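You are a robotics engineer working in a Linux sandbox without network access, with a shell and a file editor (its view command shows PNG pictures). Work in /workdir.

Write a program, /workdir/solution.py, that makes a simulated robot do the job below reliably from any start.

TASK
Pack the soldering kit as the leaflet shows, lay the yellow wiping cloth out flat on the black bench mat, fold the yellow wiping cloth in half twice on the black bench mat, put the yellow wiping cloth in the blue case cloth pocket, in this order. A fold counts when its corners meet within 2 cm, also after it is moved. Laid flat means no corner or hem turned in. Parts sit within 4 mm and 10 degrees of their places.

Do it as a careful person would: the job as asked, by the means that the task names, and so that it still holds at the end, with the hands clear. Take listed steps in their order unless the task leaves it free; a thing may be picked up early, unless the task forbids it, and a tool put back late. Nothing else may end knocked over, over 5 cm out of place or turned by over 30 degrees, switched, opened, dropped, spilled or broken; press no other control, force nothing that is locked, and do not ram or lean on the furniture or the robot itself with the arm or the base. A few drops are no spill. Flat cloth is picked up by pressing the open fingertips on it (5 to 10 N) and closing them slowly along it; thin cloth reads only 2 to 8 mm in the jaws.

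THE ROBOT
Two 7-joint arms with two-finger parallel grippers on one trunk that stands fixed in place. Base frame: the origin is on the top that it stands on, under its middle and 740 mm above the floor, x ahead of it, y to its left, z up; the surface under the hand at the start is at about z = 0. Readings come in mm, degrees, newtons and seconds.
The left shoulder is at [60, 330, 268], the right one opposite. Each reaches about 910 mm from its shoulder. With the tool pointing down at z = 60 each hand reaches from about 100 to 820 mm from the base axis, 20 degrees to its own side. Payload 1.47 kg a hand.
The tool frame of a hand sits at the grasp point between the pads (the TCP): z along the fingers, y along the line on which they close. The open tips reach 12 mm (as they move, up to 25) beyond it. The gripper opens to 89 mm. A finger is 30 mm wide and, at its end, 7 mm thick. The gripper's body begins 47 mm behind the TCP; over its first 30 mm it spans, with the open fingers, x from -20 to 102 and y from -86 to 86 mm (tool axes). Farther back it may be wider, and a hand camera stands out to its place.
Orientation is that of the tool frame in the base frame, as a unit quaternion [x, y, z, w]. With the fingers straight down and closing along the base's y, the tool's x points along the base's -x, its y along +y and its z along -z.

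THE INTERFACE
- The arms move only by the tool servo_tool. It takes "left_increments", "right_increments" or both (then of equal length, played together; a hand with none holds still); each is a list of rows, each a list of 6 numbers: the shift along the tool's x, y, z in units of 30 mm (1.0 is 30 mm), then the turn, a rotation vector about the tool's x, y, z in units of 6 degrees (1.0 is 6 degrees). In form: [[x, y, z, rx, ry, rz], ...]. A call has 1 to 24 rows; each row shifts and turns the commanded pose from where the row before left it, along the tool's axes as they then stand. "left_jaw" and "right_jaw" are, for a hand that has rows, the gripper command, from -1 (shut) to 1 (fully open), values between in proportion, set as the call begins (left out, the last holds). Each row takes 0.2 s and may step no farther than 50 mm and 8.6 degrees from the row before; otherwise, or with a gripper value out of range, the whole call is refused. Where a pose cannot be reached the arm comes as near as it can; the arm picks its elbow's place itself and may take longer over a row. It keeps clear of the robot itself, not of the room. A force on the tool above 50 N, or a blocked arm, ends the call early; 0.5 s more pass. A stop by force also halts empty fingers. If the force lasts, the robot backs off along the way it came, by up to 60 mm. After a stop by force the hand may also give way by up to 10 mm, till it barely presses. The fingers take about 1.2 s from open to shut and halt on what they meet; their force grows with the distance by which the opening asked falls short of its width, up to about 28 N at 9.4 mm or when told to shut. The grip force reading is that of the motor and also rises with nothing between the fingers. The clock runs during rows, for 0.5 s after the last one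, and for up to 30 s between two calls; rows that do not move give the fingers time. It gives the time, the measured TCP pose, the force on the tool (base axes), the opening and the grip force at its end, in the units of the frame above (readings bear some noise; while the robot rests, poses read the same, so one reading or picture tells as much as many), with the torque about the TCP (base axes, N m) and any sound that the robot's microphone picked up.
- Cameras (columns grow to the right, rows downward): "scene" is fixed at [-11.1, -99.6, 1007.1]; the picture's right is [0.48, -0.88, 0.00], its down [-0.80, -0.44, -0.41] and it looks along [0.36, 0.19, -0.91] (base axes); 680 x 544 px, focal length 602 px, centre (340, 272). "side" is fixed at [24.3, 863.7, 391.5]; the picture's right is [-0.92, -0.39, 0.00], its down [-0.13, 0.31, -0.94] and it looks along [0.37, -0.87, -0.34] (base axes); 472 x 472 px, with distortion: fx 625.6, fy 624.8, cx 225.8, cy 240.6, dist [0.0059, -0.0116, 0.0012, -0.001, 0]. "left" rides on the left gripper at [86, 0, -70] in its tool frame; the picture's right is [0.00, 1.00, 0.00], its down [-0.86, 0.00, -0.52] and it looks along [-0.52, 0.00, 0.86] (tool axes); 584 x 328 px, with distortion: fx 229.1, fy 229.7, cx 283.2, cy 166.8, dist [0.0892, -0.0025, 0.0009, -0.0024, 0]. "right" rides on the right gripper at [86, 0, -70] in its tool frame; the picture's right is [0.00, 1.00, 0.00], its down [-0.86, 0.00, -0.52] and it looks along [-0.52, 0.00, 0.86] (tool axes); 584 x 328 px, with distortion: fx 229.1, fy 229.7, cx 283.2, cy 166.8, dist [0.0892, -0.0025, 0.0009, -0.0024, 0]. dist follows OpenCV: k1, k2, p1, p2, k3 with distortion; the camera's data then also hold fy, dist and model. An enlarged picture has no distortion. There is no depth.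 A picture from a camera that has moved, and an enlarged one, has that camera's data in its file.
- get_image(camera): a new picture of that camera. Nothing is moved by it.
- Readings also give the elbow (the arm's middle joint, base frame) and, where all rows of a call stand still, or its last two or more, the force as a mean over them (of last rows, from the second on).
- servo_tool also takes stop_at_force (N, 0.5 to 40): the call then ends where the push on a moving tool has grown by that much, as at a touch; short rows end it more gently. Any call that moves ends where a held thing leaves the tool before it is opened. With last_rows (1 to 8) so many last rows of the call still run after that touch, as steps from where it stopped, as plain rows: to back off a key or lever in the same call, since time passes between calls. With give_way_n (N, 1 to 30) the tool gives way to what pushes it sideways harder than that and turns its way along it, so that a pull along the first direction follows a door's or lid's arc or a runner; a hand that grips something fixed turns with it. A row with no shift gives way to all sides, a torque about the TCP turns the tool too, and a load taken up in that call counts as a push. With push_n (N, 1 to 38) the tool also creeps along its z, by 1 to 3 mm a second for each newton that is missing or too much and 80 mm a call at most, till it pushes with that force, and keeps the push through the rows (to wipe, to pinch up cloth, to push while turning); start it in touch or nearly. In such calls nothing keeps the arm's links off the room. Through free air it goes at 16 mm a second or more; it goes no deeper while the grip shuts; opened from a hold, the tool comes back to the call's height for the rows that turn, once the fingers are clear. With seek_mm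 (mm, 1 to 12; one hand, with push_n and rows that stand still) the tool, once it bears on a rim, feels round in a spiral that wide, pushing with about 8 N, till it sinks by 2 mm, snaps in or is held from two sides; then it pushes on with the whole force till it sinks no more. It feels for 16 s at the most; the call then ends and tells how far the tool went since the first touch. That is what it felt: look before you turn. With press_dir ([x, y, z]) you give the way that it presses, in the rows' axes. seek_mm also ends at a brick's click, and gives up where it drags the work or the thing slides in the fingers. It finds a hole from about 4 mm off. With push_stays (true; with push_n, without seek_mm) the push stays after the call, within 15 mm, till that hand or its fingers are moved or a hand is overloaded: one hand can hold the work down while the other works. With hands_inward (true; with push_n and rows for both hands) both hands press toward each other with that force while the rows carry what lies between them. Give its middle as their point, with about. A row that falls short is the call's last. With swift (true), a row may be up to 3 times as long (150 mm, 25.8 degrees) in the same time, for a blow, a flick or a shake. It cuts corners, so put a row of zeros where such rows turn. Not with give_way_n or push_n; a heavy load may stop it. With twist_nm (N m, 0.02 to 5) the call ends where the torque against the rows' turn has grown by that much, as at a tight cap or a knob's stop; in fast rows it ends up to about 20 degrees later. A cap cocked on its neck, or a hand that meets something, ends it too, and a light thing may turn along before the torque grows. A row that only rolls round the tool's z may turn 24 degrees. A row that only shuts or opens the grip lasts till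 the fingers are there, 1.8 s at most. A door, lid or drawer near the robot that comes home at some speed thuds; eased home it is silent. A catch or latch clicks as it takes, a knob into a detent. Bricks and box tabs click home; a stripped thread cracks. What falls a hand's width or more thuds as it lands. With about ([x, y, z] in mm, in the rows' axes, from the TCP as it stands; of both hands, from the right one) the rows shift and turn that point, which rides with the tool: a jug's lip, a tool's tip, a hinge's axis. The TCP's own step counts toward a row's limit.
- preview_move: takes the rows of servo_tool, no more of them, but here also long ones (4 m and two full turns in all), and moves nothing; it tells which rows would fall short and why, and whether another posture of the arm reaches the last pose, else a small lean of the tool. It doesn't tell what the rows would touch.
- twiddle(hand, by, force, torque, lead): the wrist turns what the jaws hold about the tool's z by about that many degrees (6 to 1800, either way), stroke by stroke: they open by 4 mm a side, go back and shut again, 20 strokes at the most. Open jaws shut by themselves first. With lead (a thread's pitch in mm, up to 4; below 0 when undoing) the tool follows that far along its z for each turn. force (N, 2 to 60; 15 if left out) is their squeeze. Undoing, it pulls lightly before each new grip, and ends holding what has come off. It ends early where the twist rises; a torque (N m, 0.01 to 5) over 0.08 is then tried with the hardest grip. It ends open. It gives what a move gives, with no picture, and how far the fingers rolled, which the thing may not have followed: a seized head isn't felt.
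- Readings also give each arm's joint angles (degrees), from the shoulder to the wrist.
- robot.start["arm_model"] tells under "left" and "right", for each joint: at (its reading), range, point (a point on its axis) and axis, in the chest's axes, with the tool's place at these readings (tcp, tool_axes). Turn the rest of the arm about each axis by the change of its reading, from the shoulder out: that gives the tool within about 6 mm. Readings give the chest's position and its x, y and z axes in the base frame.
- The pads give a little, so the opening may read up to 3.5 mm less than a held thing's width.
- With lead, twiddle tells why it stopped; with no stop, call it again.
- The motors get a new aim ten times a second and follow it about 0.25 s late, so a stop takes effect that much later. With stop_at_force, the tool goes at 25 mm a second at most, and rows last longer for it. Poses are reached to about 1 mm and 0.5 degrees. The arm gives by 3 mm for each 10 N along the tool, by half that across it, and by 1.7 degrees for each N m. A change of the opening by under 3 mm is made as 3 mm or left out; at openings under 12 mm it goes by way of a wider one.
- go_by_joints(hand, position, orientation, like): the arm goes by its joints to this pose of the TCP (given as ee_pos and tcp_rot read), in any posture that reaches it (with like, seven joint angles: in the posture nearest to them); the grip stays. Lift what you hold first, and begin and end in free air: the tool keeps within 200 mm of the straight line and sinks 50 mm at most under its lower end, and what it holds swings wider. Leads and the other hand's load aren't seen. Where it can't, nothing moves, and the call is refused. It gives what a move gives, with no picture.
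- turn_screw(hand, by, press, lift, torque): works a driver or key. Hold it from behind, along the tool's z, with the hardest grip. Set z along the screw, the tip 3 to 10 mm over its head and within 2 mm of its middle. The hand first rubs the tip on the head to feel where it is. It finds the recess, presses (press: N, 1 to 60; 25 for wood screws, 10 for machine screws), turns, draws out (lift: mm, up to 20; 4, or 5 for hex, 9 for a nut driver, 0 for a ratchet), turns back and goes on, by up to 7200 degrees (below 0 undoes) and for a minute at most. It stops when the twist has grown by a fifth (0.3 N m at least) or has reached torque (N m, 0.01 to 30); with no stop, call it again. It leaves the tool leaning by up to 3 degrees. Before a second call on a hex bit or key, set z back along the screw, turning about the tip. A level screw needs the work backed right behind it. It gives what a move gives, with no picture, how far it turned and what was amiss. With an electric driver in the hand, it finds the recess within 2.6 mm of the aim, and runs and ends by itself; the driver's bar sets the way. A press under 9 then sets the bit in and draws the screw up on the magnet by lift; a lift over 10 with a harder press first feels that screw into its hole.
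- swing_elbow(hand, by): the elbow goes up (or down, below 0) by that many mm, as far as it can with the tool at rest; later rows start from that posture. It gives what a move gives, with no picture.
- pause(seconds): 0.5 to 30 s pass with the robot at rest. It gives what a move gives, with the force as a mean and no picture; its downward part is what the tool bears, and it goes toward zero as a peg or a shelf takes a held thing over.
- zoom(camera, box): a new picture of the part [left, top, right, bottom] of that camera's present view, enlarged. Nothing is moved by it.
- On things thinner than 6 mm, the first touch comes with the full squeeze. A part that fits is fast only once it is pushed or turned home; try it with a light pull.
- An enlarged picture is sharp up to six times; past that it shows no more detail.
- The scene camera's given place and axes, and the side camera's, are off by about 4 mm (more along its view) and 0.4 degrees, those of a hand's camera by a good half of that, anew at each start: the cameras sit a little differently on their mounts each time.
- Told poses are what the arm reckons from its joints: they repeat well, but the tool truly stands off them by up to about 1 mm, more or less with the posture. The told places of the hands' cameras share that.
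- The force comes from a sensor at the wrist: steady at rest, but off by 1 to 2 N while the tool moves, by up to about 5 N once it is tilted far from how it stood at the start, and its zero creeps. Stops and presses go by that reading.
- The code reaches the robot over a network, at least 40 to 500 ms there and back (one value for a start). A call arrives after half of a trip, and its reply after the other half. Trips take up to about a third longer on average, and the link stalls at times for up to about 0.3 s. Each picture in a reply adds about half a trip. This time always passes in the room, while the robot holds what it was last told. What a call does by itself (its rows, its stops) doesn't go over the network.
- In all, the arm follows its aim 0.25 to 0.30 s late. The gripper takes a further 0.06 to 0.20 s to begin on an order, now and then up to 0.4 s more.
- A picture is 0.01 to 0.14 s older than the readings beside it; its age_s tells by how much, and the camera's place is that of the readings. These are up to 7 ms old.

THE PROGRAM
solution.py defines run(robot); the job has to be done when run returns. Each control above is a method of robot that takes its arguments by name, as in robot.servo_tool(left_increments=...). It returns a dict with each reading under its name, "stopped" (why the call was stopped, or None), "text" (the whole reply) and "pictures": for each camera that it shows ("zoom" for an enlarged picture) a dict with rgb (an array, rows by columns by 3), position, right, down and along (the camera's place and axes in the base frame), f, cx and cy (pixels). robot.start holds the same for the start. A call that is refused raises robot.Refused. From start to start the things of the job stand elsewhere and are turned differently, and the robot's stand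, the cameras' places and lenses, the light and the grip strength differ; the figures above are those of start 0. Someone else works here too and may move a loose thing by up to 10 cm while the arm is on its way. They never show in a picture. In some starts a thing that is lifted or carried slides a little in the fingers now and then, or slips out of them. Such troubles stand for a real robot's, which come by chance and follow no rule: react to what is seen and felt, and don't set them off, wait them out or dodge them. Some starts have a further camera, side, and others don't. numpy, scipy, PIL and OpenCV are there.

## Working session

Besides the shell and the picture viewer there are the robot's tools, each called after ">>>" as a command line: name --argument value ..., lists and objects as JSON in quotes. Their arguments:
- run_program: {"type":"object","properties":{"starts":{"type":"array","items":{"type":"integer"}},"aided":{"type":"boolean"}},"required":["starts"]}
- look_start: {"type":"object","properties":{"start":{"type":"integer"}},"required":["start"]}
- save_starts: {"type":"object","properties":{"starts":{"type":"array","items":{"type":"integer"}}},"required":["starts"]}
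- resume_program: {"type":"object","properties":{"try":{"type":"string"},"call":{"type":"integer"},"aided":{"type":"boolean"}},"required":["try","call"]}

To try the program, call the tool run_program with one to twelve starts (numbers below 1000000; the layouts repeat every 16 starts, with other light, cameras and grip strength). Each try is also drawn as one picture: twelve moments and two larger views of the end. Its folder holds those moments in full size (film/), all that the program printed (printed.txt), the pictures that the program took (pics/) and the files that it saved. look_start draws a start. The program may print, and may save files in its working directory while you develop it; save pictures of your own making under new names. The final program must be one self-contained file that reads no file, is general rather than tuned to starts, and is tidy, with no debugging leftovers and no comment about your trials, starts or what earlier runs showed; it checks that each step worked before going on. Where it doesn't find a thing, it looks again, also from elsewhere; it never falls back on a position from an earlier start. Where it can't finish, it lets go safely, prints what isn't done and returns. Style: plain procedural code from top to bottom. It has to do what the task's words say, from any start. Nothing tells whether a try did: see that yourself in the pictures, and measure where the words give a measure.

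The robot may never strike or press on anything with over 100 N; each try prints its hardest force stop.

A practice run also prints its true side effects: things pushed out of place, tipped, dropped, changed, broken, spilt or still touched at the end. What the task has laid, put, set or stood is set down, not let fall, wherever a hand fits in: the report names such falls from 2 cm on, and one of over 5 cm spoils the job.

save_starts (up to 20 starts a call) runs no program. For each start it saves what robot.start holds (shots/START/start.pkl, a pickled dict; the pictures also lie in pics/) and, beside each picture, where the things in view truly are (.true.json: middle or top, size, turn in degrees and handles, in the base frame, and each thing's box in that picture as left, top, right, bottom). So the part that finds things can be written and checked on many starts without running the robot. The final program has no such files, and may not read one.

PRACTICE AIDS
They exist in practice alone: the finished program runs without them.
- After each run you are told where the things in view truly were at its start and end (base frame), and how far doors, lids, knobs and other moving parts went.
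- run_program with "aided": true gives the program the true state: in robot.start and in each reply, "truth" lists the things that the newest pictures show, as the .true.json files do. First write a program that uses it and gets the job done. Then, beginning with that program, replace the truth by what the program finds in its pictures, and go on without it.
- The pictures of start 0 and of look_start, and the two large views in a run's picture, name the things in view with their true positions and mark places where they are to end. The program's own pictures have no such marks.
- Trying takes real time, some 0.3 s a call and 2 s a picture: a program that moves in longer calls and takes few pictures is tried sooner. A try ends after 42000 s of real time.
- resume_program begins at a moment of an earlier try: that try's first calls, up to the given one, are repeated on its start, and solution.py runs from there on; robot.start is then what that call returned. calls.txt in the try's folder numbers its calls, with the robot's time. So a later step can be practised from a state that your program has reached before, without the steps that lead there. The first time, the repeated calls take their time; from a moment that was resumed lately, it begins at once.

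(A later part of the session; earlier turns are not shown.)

View /workdir/v/m.png

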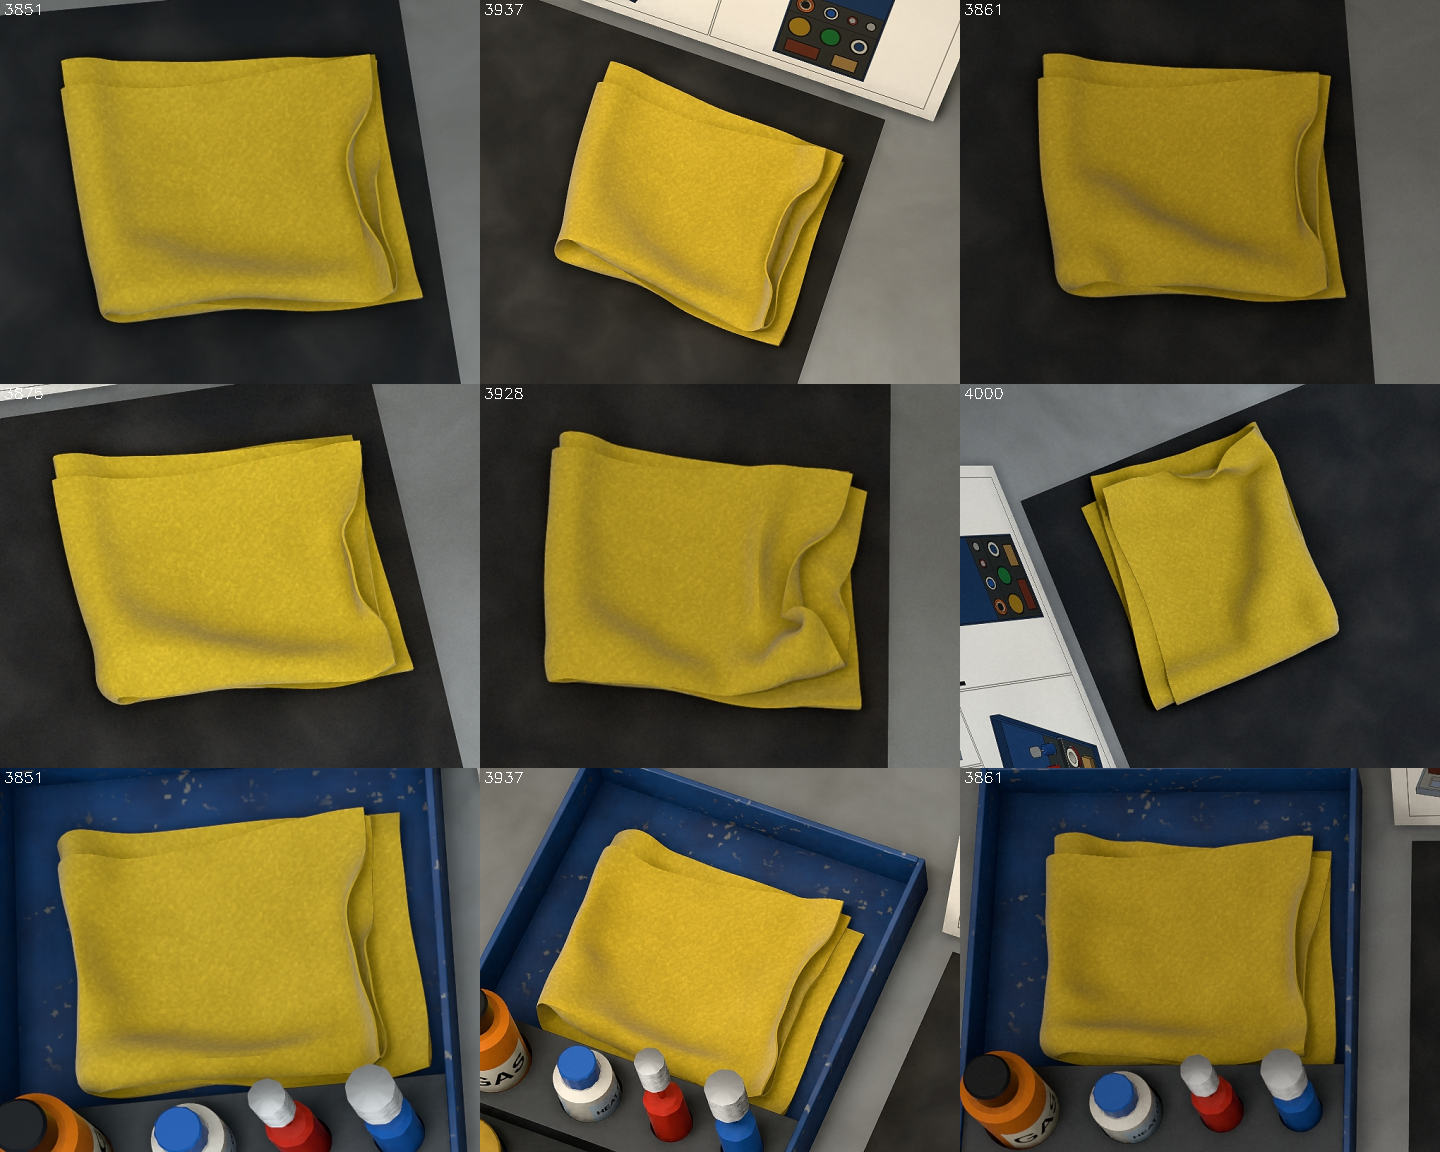

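```bash
cd /workdir && wc -l src/* && cat src/g_cloth.py
```

```text
  146 src/a_head.py
  230 src/b_vision.py
  173 src/c_find.py
  292 src/d_motion.py
  168 src/e_look.py
  387 src/f_pack.py
  473 src/g_cloth.py
   29 src/y_run.py
   44 src/z_dev.py
 1942 total


# ---------------------------------------------------------------- seeing the cloth

# Places on the cloth are (x, y) in the mat's frame.
CLOTH_DEPTH, CLOTH_WIDTH = 275, 335
PRESSED_LAYER = .75
FINGERS_PUSH = 8
NEAR_LEFT, NEAR_RIGHT, FAR_RIGHT, FAR_LEFT = range(4)
CORNER_SIGNS = np.array([[-1, 1], [-1, -1], [1, -1], [1, 1]])
POCKET_X = (HIGH_FOAM_X[1], CASE_HALF[0] - CASE_WALL)


def off_mat(job, places, height):
    """Places in the mat's frame, as points of the base frame."""
    places = np.asarray(places, float)
    return apply(job['mat'], np.concatenate([places, np.full(places.shape[:-1] + (1,), height)], -1))


def cloth_rim(job, view):
    """The rim of the largest patch that has the hue of the yellow on the mat and in the case, or None."""
    near, right = -MAT_HALF[0] - 60, -2 * MAT_HALF[1]
    x, y = np.mgrid[near:-near, right:MAT_HALF[1] + 2 * CASE_HALF[1] + 60]
    pixels = project(view, off_mat(job, np.dstack([x, y]), 4))
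    yellow = (sample(mask(view, 'yellow'), pixels) > .5) & in_view(view, pixels)
    hue, likely = sample(cv2.cvtColor(view['rgb'], cv2.COLOR_RGB2HSV)[..., 0], pixels), yellow & (y > -MAT_HALF[1])
    if likely.sum() < 3000:
        return None
    plan = (yellow & (np.abs(hue - np.median(hue[likely])) < 5.5)).astype(np.uint8)
    for operation in (cv2.MORPH_CLOSE, cv2.MORPH_OPEN):
        plan = cv2.morphologyEx(plan, operation, np.ones((5, 5)))
    rim = max(cv2.findContours(plan, cv2.RETR_EXTERNAL, cv2.CHAIN_APPROX_NONE)[0], key=cv2.contourArea, default=None)
    return None if rim is None or cv2.contourArea(rim) < 10000 else rim[:, 0, ::-1] + [near, right * 1.0]


def look_at_cloth(job):
    """The cloth's rim as seen from above, with the hands out of the way."""
    park(job)
    rim = cloth_rim(job, take(job, 'scene'))
    if rim is not None:
        rim = cloth_rim(job, take(job, 'scene', off_mat(job, np.r_[rim - 25, rim + 25], 5)))
    for view in lookouts(job) if rim is None else ():
        rim = cloth_rim(job, view)
        if rim is not None:
            break
    if rim is None:
        raise Unfinished('the cloth was not found')
    log('cloth', corners_of(rim).astype(int).tolist(), '%.3f' % share_of(rim), truth_cloth(job))
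    return rim


def corners_of(rim):
    return rim[(rim @ CORNER_SIGNS.T).argmax(0)]


def side_length(rim, first, second):
    corners = corners_of(rim)
    return np.linalg.norm(corners[first] - corners[second])


def share_of(rim):
    """The area within the rim, as a share of the whole cloth's."""
    return cv2.contourArea(rim.astype(np.float32)) / (CLOTH_DEPTH * CLOTH_WIDTH)


def hem_at(rim, first, second, inset):
    """The place on the side between two corners that lies inset from the first, and the way into the cloth there."""
    start, end = (rim @ CORNER_SIGNS.T).argmax(0)[[first, second]]
    ring, end = np.roll(rim, -start, 0), (end - start) % len(rim)
    side = ring[:end + 1] if end < len(rim) / 2 else np.r_[ring[:1], ring[:end - 1:-1]]
    near = side[np.argsort(np.abs(np.linalg.norm(side - side[0], axis=1) - inset))[:28]]
    place = near.mean(0)
    inward = np.linalg.svd(near - place)[2][1]
    return place, inward * np.sign(inward @ (rim.mean(0) - place))


def middle_of(rim, first, second, along):
    """The place along a folded side that begins at the first corner, and the way into the cloth square to that side."""
    corners = corners_of(rim)
    place = hem_at(rim, first, second, along)[0]
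    inward = unit(corners[second] - corners[first]) @ [[0, 1], [-1, 0]]
    return place, inward * np.sign(inward @ (rim.mean(0) - place))


def are_corners_out(rim):
    """Whether the rim has four square corners; one that is turned in shows as blunt."""
    tips = (rim @ CORNER_SIGNS.T).argmax(0)
    before, after = (unit(rim[(tips + steps) % len(rim)] - rim[tips]) for steps in (-25, 25))
    log('  corners', np.degrees(np.arccos((before * after).sum(1))))
    return ((before * after).sum(1) > math.cos(math.radians(118))).all()


def is_on_mat(rim):
    return (np.abs(rim) < np.add(MAT_HALF, 3)).all()


# ---------------------------------------------------------------- handling the cloth

INWARD = {'left': 90, 'right': -90}
HANDS_APART = 245


def tips_at(job, hand, place, height, yaw, width=0, slant=(0, 0)):
    """The stance with the fingertips' middle over a place and their lowest point at a height.

    The wrist leans by the slant along x and y, and also away from its own shoulder if it is close to that.
    """
    place = off_mat(job, place, height)
    x, y = stretch(hand, place)
    ahead = math.degrees(math.asin(np.clip((math.sqrt(max(0, 245 ** 2 - y * y)) - x) / WRIST, 0, .7)))
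    lean = Rotation.from_rotvec([-slant[1], slant[0] + ahead, 0], degrees=True).as_matrix()
    rotation = job['mat'][:3, :3] @ lean @ turn('z', yaw) @ DOWN
    place[2] += FINGER_HALF * abs(rotation[2, 0]) + (width / 2 + 7) * abs(rotation[2, 1])
    return stance_of(frame(place - rotation[:, 2] * tip_reach(width), rotation), hand)


def yaw_along(way, near):
    """The yaw, near a given one, at which the fingers close along a way."""
    return (math.degrees(math.atan2(-way[0], way[1])) - near + 90) % 180 - 90 + near


def sweep(job, legs, **options):
    """Takes the hands through legs, each a number of rows and their stances. Returns whether they got through."""
    paths = {hand: [stance(job, hand)] for hand in legs[0][1]}
    for rows, goals in legs:
        spans = [np.abs(goals[hand] - path[-1]) for hand, path in paths.items()]
        rows = max(rows, *(math.ceil(max(np.linalg.norm(span[:3]) / 45, span[3:].sum() / 7.5)) for span in spans))
        for hand, path in paths.items():
            path += list(np.linspace(path[-1], goals[hand], rows + 1)[1:])
    through = not follow(job, {hand: path[1:] for hand, path in paths.items()}, **options) and arrived(job, legs[-1][1])
    if not through:
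        log('  OFF', job['reading']['stopped'], {hand: stance(job, hand) - goal for hand, goal in legs[-1][1].items()})
    return through


def is_clear_of_case(job, goal, width):
    return gap(pose_of(goal), hand_boxes(width), apply(job['case'], case_surface())) > 6.5


def come_over(job, goals, width):
    """Brings the hands from above to these stances. Returns whether they got there."""
    if not all(is_clear_of_case(job, goal + 8 * UP, width) for goal in goals.values()):
        log('  TOO NEAR the case')
        return False
    set_jaws(job, goals, width)
    for lift, speed in ((150, 220), (25, 220), (0, 100)):
        lifted = {hand: raised(hand, goal, lift) for hand, goal in goals.items()}
        if move(job, lifted, speed) or not arrived(job, lifted):
            log('  OFF', lift, job['reading']['stopped'], {hand: stance(job, hand) - goal for hand, goal in lifted.items()})
            return False
    return True


def release(job, goals, width):
    """Opens the fingers on the way to these stances and lifts them off the cloth."""
    sweep(job, [(3, goals), (1, goals)], **jaws(goals, width))
    lift_off(job, goals)


def lay_hem(job, hand, place, way, yaw, floor, width, stroke):
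    """Lowers a pinched hem at a place, opens with the rear finger staying there and strokes the hem out along a way."""
    def at(ahead, height, opened=width):
        return {hand: tips_at(job, hand, place + ahead * way, floor + height, yaw, opened)}
    ahead = width / 2 - 2
    stroke = next((each for each in range(stroke, 0, -2) if is_clear_of_case(job, at(ahead + each, 14)[hand], width)), 0)
    log('  stroke', stroke)
    sweep(job, [(3, at(0, 15, 0))])
    sweep(job, [(3, at(ahead, 12)), (1, at(ahead, 12))], **jaws([hand], width))
    if stroke:
        sweep(job, [(6, at(ahead + stroke, 14))])
    lift_off(job, [hand])


def let_cloth_go(job, hands):
    """Breaks off a step: lowers what the hands still hold onto the mat and opens them."""
    if any(1.2 < opening(job, hand) < 15 and stance(job, hand)[2] > 70 for hand in hands):
        move(job, {hand: stance(job, hand) + (60 - stance(job, hand)[2]) * UP for hand in hands}, stop_at_force=6)
    move(job, {hand: stance(job, hand) + 4 * UP for hand in hands})
    set_jaws(job, hands, 55)
    lift_off(job, hands)


def better_hand(job, place):
    return min(HANDS, key=lambda hand: abs(np.linalg.norm(stretch(hand, off_mat(job, place, 0))) - 450))


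def drag(job, place, way, height=8):
    """Presses on the cloth with the shut fingers of the better placed hand and draws it along."""
    hand = better_hand(job, place)
    yaw = 0 if place[0] > 0 else 180 * SIDE[hand]
    if come_over(job, {hand: tips_at(job, hand, place, height, yaw)}, 0):
        hold_still(job, [hand], 4, push_n=5)
        step = np.r_[job['mat'][:3, :2] @ way, 0, 0, 0] / 10
        stopped = follow(job, {hand: stance(job, hand) + np.outer(range(1, 11), step)}, push_n=5)
        log('  drag', hand, way, stopped)
    lift_off(job, [hand])


def empty_hands(job, hands):
    """Tightens slack pinches. Returns the hands that hold no cloth."""
    slack = [hand for hand in hands if job['reading'][hand + '_grasp_force'] < 12]
    if slack:
        set_jaws(job, slack, max(opening(job, hand) for hand in slack) + 4)
        set_jaws(job, slack, 0)
    log('  shut', len(slack), [(opening(job, hand), job['reading'][hand + '_grasp_force']) for hand in hands])
    return [hand for hand in hands if opening(job, hand) < 1.2]


def lift_pinch(job, hands):
    """Lifts the pinches a little. Returns whether each hand holds cloth."""
    move(job, {hand: stance(job, hand) + 14 * UP for hand in hands}, 60)
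    log('  pinched', 0, [(opening(job, hand), job['reading'][hand + '_grasp_force']) for hand in hands])
    return all(opening(job, hand) > 1.2 for hand in hands)


def finger_loads(job, hand, free, inward):
    """How hard the inner and the outer finger press down, against a reading taken in free air."""
    rotation, width = tool(job, hand)[:3, :3], opening(job, hand)
    force, torque = (np.subtract(job['reading'][hand + key], free[hand + key]) @ rotation for key in ('_force', '_ft_torque'))
    excess = -(1000 * torque[0] + tip_reach(width) * force[1]) / (width / 2 + 3.5) * np.sign(rotation[:2, 1] @ inward)
    return (excess - force[2]) / 2, (-excess - force[2]) / 2


def gather(job, spots, yaws, wide, layers, push):
    """Each hand presses its open fingers on the cloth and shuts them along it. Returns the hands that hold nothing.

    A spot is the place between the fingers and the way to the inner one. At a hem, that finger stands higher by
    some layers and stays where it is. The fingers close in steps. After each, the hand's height and lean are set
    so that both go on pressing alike, unless the mat's edge lies between them.
    """
    heights, rises, level = {}, {}, {}
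    for hand, (place, inward) in spots.items():
        inner, outer = (np.abs(place + np.outer([wide / 2, -wide / 2 - 2], inward)) < MAT_HALF).all(1)
        heights[hand], level[hand] = MAT_TOP * inner - 2 + (not layers), inner == outer
        rises[hand] = (PRESSED_LAYER * layers + .4) * (level[hand] and layers > 0)

    def stances(width, lift=0):
        shift = (wide - max(width, 6)) / 2 * (layers > 0 or V['pinned'])
        return {hand: tips_at(job, hand, place + shift * inward, heights[hand] + lift, yaw_along(inward, yaws[hand]),
                              width, -math.degrees(math.atan(rises[hand] / (max(width, 8) + 7))) * inward)
                for hand, (place, inward) in spots.items()}
    aims = stances(wide, 6 + layers)
    if not come_over(job, aims, wide):
        return list(spots)
    free, notes = job['reading'], []
    for width in (wide, wide, *np.linspace(wide, 12, round(wide / 8)), 0):
        goals, count = stances(width), 2 if width in (wide, 0) else 1
        rows = {hand + '_increments': rows_through(np.linspace(aims[hand], goals[hand], count + 1)) for hand in spots}
        job['reading'], aims = job['robot'].servo_tool(**rows, **jaws(spots, width)), goals
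        if 'left the tool' not in (job['reading']['stopped'] or 'left the tool'):
            log('  STOP in pinch', width, notes, job['reading']['stopped'][:70])
            if width > 20:
                return list(spots)
            aims = {hand: stance(job, hand) for hand in spots}
            heights = {hand: height + 2 for hand, height in heights.items()}
            continue
        for hand, (_, inward) in spots.items():
            inner, outer = finger_loads(job, hand, free, inward)
            notes.append('%.0f:%.0f/%.0f%s' % (opening(job, hand), inner, outer, '!' * bool(job['reading']['stopped'])))
            if layers == 0 and width == 0: log('    face', hand, stance(job, hand)[:2] - job['mat'][:2, 3], truth_cloth(job, hand))
            heights[hand] += .25 * np.clip(inner + outer - push, -8, 8)
            rises[hand] += .1 * np.clip(inner - outer, -8, 8) * (width > 20 and level[hand])
    log('  loads', ' '.join(notes), np.array(list(rises.values())))
    return empty_hands(job, spots)


def pinch_hems(job, hems, yaws, layers, reach):
    """Each hand pins the cloth a reach from a hem with one finger and gathers it with the other. Returns whether all hold it."""
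    wide = reach + 5.5 + .5 * layers
    spots = {hand: (place + (reach - wide / 2) * inward, inward) for hand, (place, inward) in hems.items()}
    return not gather(job, spots, yaws, wide, layers, FINGERS_PUSH) and lift_pinch(job, hems)


def pinch_face(job, places, way, width):
    """With both fingers on the cloth, each hand gathers a crease along a way. Returns whether all hold it."""
    hands = list(places)
    for push in (V['push'], 18, 20):
        hands = gather(job, {hand: (places[hand], way) for hand in hands}, INWARD, width, 0, push)
        if not hands:
            return lift_pinch(job, places)
        move(job, {hand: stance(job, hand) + 30 * UP for hand in hands}, 100)
    return False


def pair_at(job, half, x, y, height, width=0):
    """Both hands' stances, half a span to either side of a place."""
    return {hand: tips_at(job, hand, (x, y + SIDE[hand] * half), height, INWARD[hand], width) for hand in HANDS}


# ---------------------------------------------------------------- laying out, folding and stowing the cloth

def spread_far_hem(job, rim):
    """Draws the far left corner out till the far hem has its whole length."""
    for along, inset in ((21, 4), (18, 0), (21, -3), (30, 1), (16, 9)):
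        lack = CLOTH_WIDTH - side_length(rim, FAR_LEFT, FAR_RIGHT)
        if lack < 12:
            break
        place, inward = hem_at(rim, FAR_LEFT, NEAR_LEFT, along)
        drag(job, place + inset * inward, (-8, min(lack, 130) + 15))
        rim = look_at_cloth(job)
    if side_length(rim, FAR_LEFT, FAR_RIGHT) < 290:
        raise Unfinished('the cloth could not be spread')
    return rim


def hang_and_lay(job, rim, reach):
    """Lifts the cloth by its far hem till it hangs, and lays it down from its near hem on."""
    inset = np.clip((side_length(rim, FAR_LEFT, FAR_RIGHT) - HANDS_APART) / 2, 18, 46)
    hems = {'left': hem_at(rim, FAR_LEFT, FAR_RIGHT, inset), 'right': hem_at(rim, FAR_RIGHT, FAR_LEFT, inset)}
    left, right = (hems[hand][0] for hand in HANDS)
    at = functools.partial(pair_at, job, np.linalg.norm(left - right) / 2 - 1)
    start, y = (left[1] + right[1]) / 2, -3
    hang, end, width = CLOTH_DEPTH + 8 - reach, 150 - reach, 39 + reach / 2
    if (pinch_hems(job, hems, INWARD, 1, reach)
            and sweep(job, [(4, at(end - 47, start, 110)), (7, at(-12, start, hang + 35)), (6, at(-42, y, hang + 35)),
                            (5, at(-144, y, hang + 25)), (2, at(-144, y, hang + 20))])
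            and sweep(job, [(2, at(-134, y, hang - 3)), (12, at(end - 55, y, 50)), (5, at(end, y, 20))])):
        release(job, at(end + 8 + (reach - 35) * 2 / 3, y, 20, width), width)
    else:
        let_cloth_go(job, HANDS)


def smooth_out(job, rim):
    """Draws corners outward till no side of the cloth falls short. Returns the new rim."""
    sides = ((NEAR_RIGHT, NEAR_LEFT, CLOTH_WIDTH - 6), (FAR_LEFT, FAR_RIGHT, CLOTH_WIDTH - 6),
             (NEAR_LEFT, FAR_LEFT, CLOTH_DEPTH - 4), (NEAR_RIGHT, FAR_RIGHT, CLOTH_DEPTH - 4))
    tries = dict.fromkeys(sides, 0)
    for _ in range(4):
        lacks = {side: side[2] - side_length(rim, *side[:2]) for side in sides if tries[side] < 2}
        side = max(lacks, key=lacks.get)
        if not 6 < lacks[side] < 70:
            break
        corners, (corner, opposite, _), inset = corners_of(rim), side, (10, 4)[tries[side]]
        way = unit(corners[corner] - corners[opposite])
        inside = -CORNER_SIGNS[corner] * (np.array([22, inset]) if abs(way[1]) > .7 else [inset + 8, 12])
        if (np.abs(corners[corner] + lacks[side] * way) > np.add(MAT_HALF, 2)).any():
            break
        drag(job, corners[corner] + inside, (lacks[side] + 16) * way)
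        rim = look_at_cloth(job)
        tries[side] += 1 + (np.linalg.norm(corners_of(rim)[opposite] - corners[opposite]) > 10)
    return rim


def is_flat(rim):
    sides = np.array([side_length(rim, corner, (corner + 1) % 4) for corner in range(4)])
    whole = share_of(rim) > .95 and (sides > np.tile([CLOTH_WIDTH - 18, CLOTH_DEPTH - 18], 2)).all()
    return are_corners_out(rim) and whole and is_on_mat(rim)


def lay_flat(job):
    """Returns the rim of the cloth that lies flat on the mat."""
    rim = look_at_cloth(job)
    for reach in (V['reach1'], 33):
        hang_and_lay(job, spread_far_hem(job, rim), reach)
        rim = look_at_cloth(job)
        if share_of(rim) > .85:
            rim = smooth_out(job, rim)
        if is_flat(rim):
            return rim
    raise Unfinished('the cloth does not lie flat')


def hang_and_double(job, rim, width):
    """Lifts the cloth by its midline till both halves hang, and lays it down from its hems on."""
    places = {'left': hem_at(rim, NEAR_LEFT, FAR_LEFT, CLOTH_DEPTH / 2 - V['mid'])[0] - (0, 21),
              'right': hem_at(rim, NEAR_RIGHT, FAR_RIGHT, CLOTH_DEPTH / 2 - V['mid'])[0] + (0, 25)}
    across = places['left'] - places['right']
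    at = functools.partial(pair_at, job, np.linalg.norm(across) / 2 - 1)
    hang, y, end, more = (CLOTH_DEPTH - width) / 2, -5 - V['shift'], -5, V['more']
    x = 140 - hang - more
    if (pinch_face(job, places, unit(across) @ [[0, -1], [1, 0]], width)
            and sweep(job, [(8, at(30, y, hang + 25)), (7, at(140, y, hang + 25)), (2, at(140, y, hang + 20))])
            and not log('  hang', truth_cloth(job, 'scene'))
            and sweep(job, [(2, at(127, y, hang - 3)), *[(4, at(90, y, 85)), (2, at(90 - more, y, 82))] * (more > 0),
                            (5 if more else 8, at(x + 18, end, 35)), (4, at(x - 22, end, 12))])):
        release(job, at(x - 37, end, 11, width + 3), width + 3)
    else:
        let_cloth_go(job, HANDS)


def length_of(rim, along):
    """How long the doubled cloth is, at some distance from its far side."""
    return np.linalg.norm(hem_at(rim, FAR_RIGHT, NEAR_RIGHT, along)[0] - hem_at(rim, FAR_LEFT, NEAR_LEFT, along)[0])


def turn_over(job, rim, grip, first_rim):
    """Takes the doubled cloth by its left end, carries that in an arc onto the right end and strokes it down.

    What the cloth has lost in length since it was first seen lies gathered at that end already.
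    """
    along, reach = grip
    start, inward = middle_of(rim, FAR_LEFT, NEAR_LEFT, along)
    gathered = np.clip(length_of(first_rim, along) - length_of(rim, along), 0, 30)
    log('  length', gathered, reach)
    corners = corners_of(rim)
    way = unit(corners[NEAR_RIGHT] - corners[NEAR_LEFT])
    first = start + (reach - 3) * inward
    last = corners[FAR_RIGHT] + (along + V['dx']) * way[::-1] * [1, -1] - (reach + gathered + V['short']) * way
    yaws = yaw_along(inward, 0), yaw_along(way, 0)

    def at(share):
        place = first + (1 - math.cos(math.pi * share)) / 2 * (last - first)
        height = 17 + 90 * abs(math.sin(math.pi * share)) ** 1.3
        return {'right': tips_at(job, 'right', place, height, np.interp(share, (0, 1), yaws))}
    if not pinch_hems(job, {'right': (start, inward)}, {'right': 0}, 2, reach):
        let_cloth_go(job, ['right'])
    elif log('  up', truth_cloth(job, 'right')) or not 2.7 < opening(job, 'right') < V['jam']:
        lay_hem(job, 'right', first - 4 * inward, -inward, yaws[0], MAT_TOP, reach + 6, 0)
    elif sweep(job, [(1, at(step / 20)) for step in range(1, 21)]) and not log('  held', last, truth_cloth(job, 'right')):
        lay_hem(job, 'right', last, way, yaws[1], MAT_TOP, min(42, reach + 4), 20)
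    else:
        let_cloth_go(job, ['right'])


def fold(job, rim, act, grips):
    """Has the cloth folded in half, with one of these grips. Returns its new rim."""
    before = share_of(rim)
    for grip in grips:
        act(job, rim, grip)
        rim = look_at_cloth(job)
        if share_of(rim) < .8 * before:
            break
    sides = [side_length(rim, corner, (corner + 1) % 4) for corner in range(4)]
    log('FOLDED', np.array(sides))
    if share_of(rim) > .65 * before:
        raise Unfinished('the cloth is not folded')
    return rim


def pocket_frame(job):
    """The middle of the case's pocket, in the mat's frame."""
    return np.linalg.inv(job['mat']) @ job['case'] @ frame((np.mean(POCKET_X), 0, 0))


def draw_into_pocket(job, rim, reach):
    """Takes the folded cloth by its last fold and draws it over the case's wall into the pocket."""
    place, inward = middle_of(rim, NEAR_LEFT, FAR_LEFT, side_length(rim, NEAR_LEFT, FAR_LEFT) / 2)
    first, pocket = place + (reach - 3) * inward, pocket_frame(job)

    def at(x, y, height):
        return {'left': tips_at(job, 'left', apply(pocket, (x, y, 0))[:2], height, 180 + heading(pocket))}
    x, y, _ = apply(np.linalg.inv(pocket), np.r_[first, 0])
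    lane, end = -6, 82 - reach
    if not pinch_hems(job, {'left': (place, inward)}, {'left': 180}, 4, reach):
        let_cloth_go(job, ['left'])
    elif not 2.9 < opening(job, 'left') < V['jam4']:
        lay_hem(job, 'left', first - 4 * inward, -inward, yaw_along(inward, 180), MAT_TOP, reach + 6, 0)
    elif (sweep(job, [(3, at(x, y + V['lead'], V['H0']))]) and not log('  lifted', truth_cloth(job, 'left'))
          and sweep(job, [(5, at(lane + 12, y + 120, V['H0'])), (4, at(lane + 6, -160, 62)), (4, at(lane + 6, -100, 62)),
                          (7, at(lane, end - 32, 62)), (4, at(lane, end, 26))]) and not log('  in', truth_cloth(job, 'left'))):
        lay_hem(job, 'left', apply(pocket, (lane, end, 0))[:2], pocket[:2, 1], 180 + heading(pocket), CASE_FLOOR, reach + 2, 10)
    else:
        let_cloth_go(job, ['left'])


def stow(job, rim):
    for reach in (V['reach4'], 40):
        draw_into_pocket(job, rim, reach)
        rim = look_at_cloth(job)
        local = apply(np.linalg.inv(pocket_frame(job)), np.c_[rim, np.zeros(len(rim))])
        if (np.abs(local[:, :2]) < [np.ptp(POCKET_X) / 2 + 16, CASE_HALF[1] + 12]).all():
            log('STOWED')
            return
        if not is_on_mat(rim):
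            break
    raise Unfinished('the cloth is not in the pocket')


def fold_and_stow(job):
    survey_mat(job)
    rim = fold(job, lay_flat(job), hang_and_double, (41, 45, 38))
    grips = (V['along2'], V['reach2']), (V['along2'], 38), (V['along2'], 38), (V['along2'] - 8, 36)
    stow(job, fold(job, rim, functools.partial(turn_over, first_rim=rim), grips))
```

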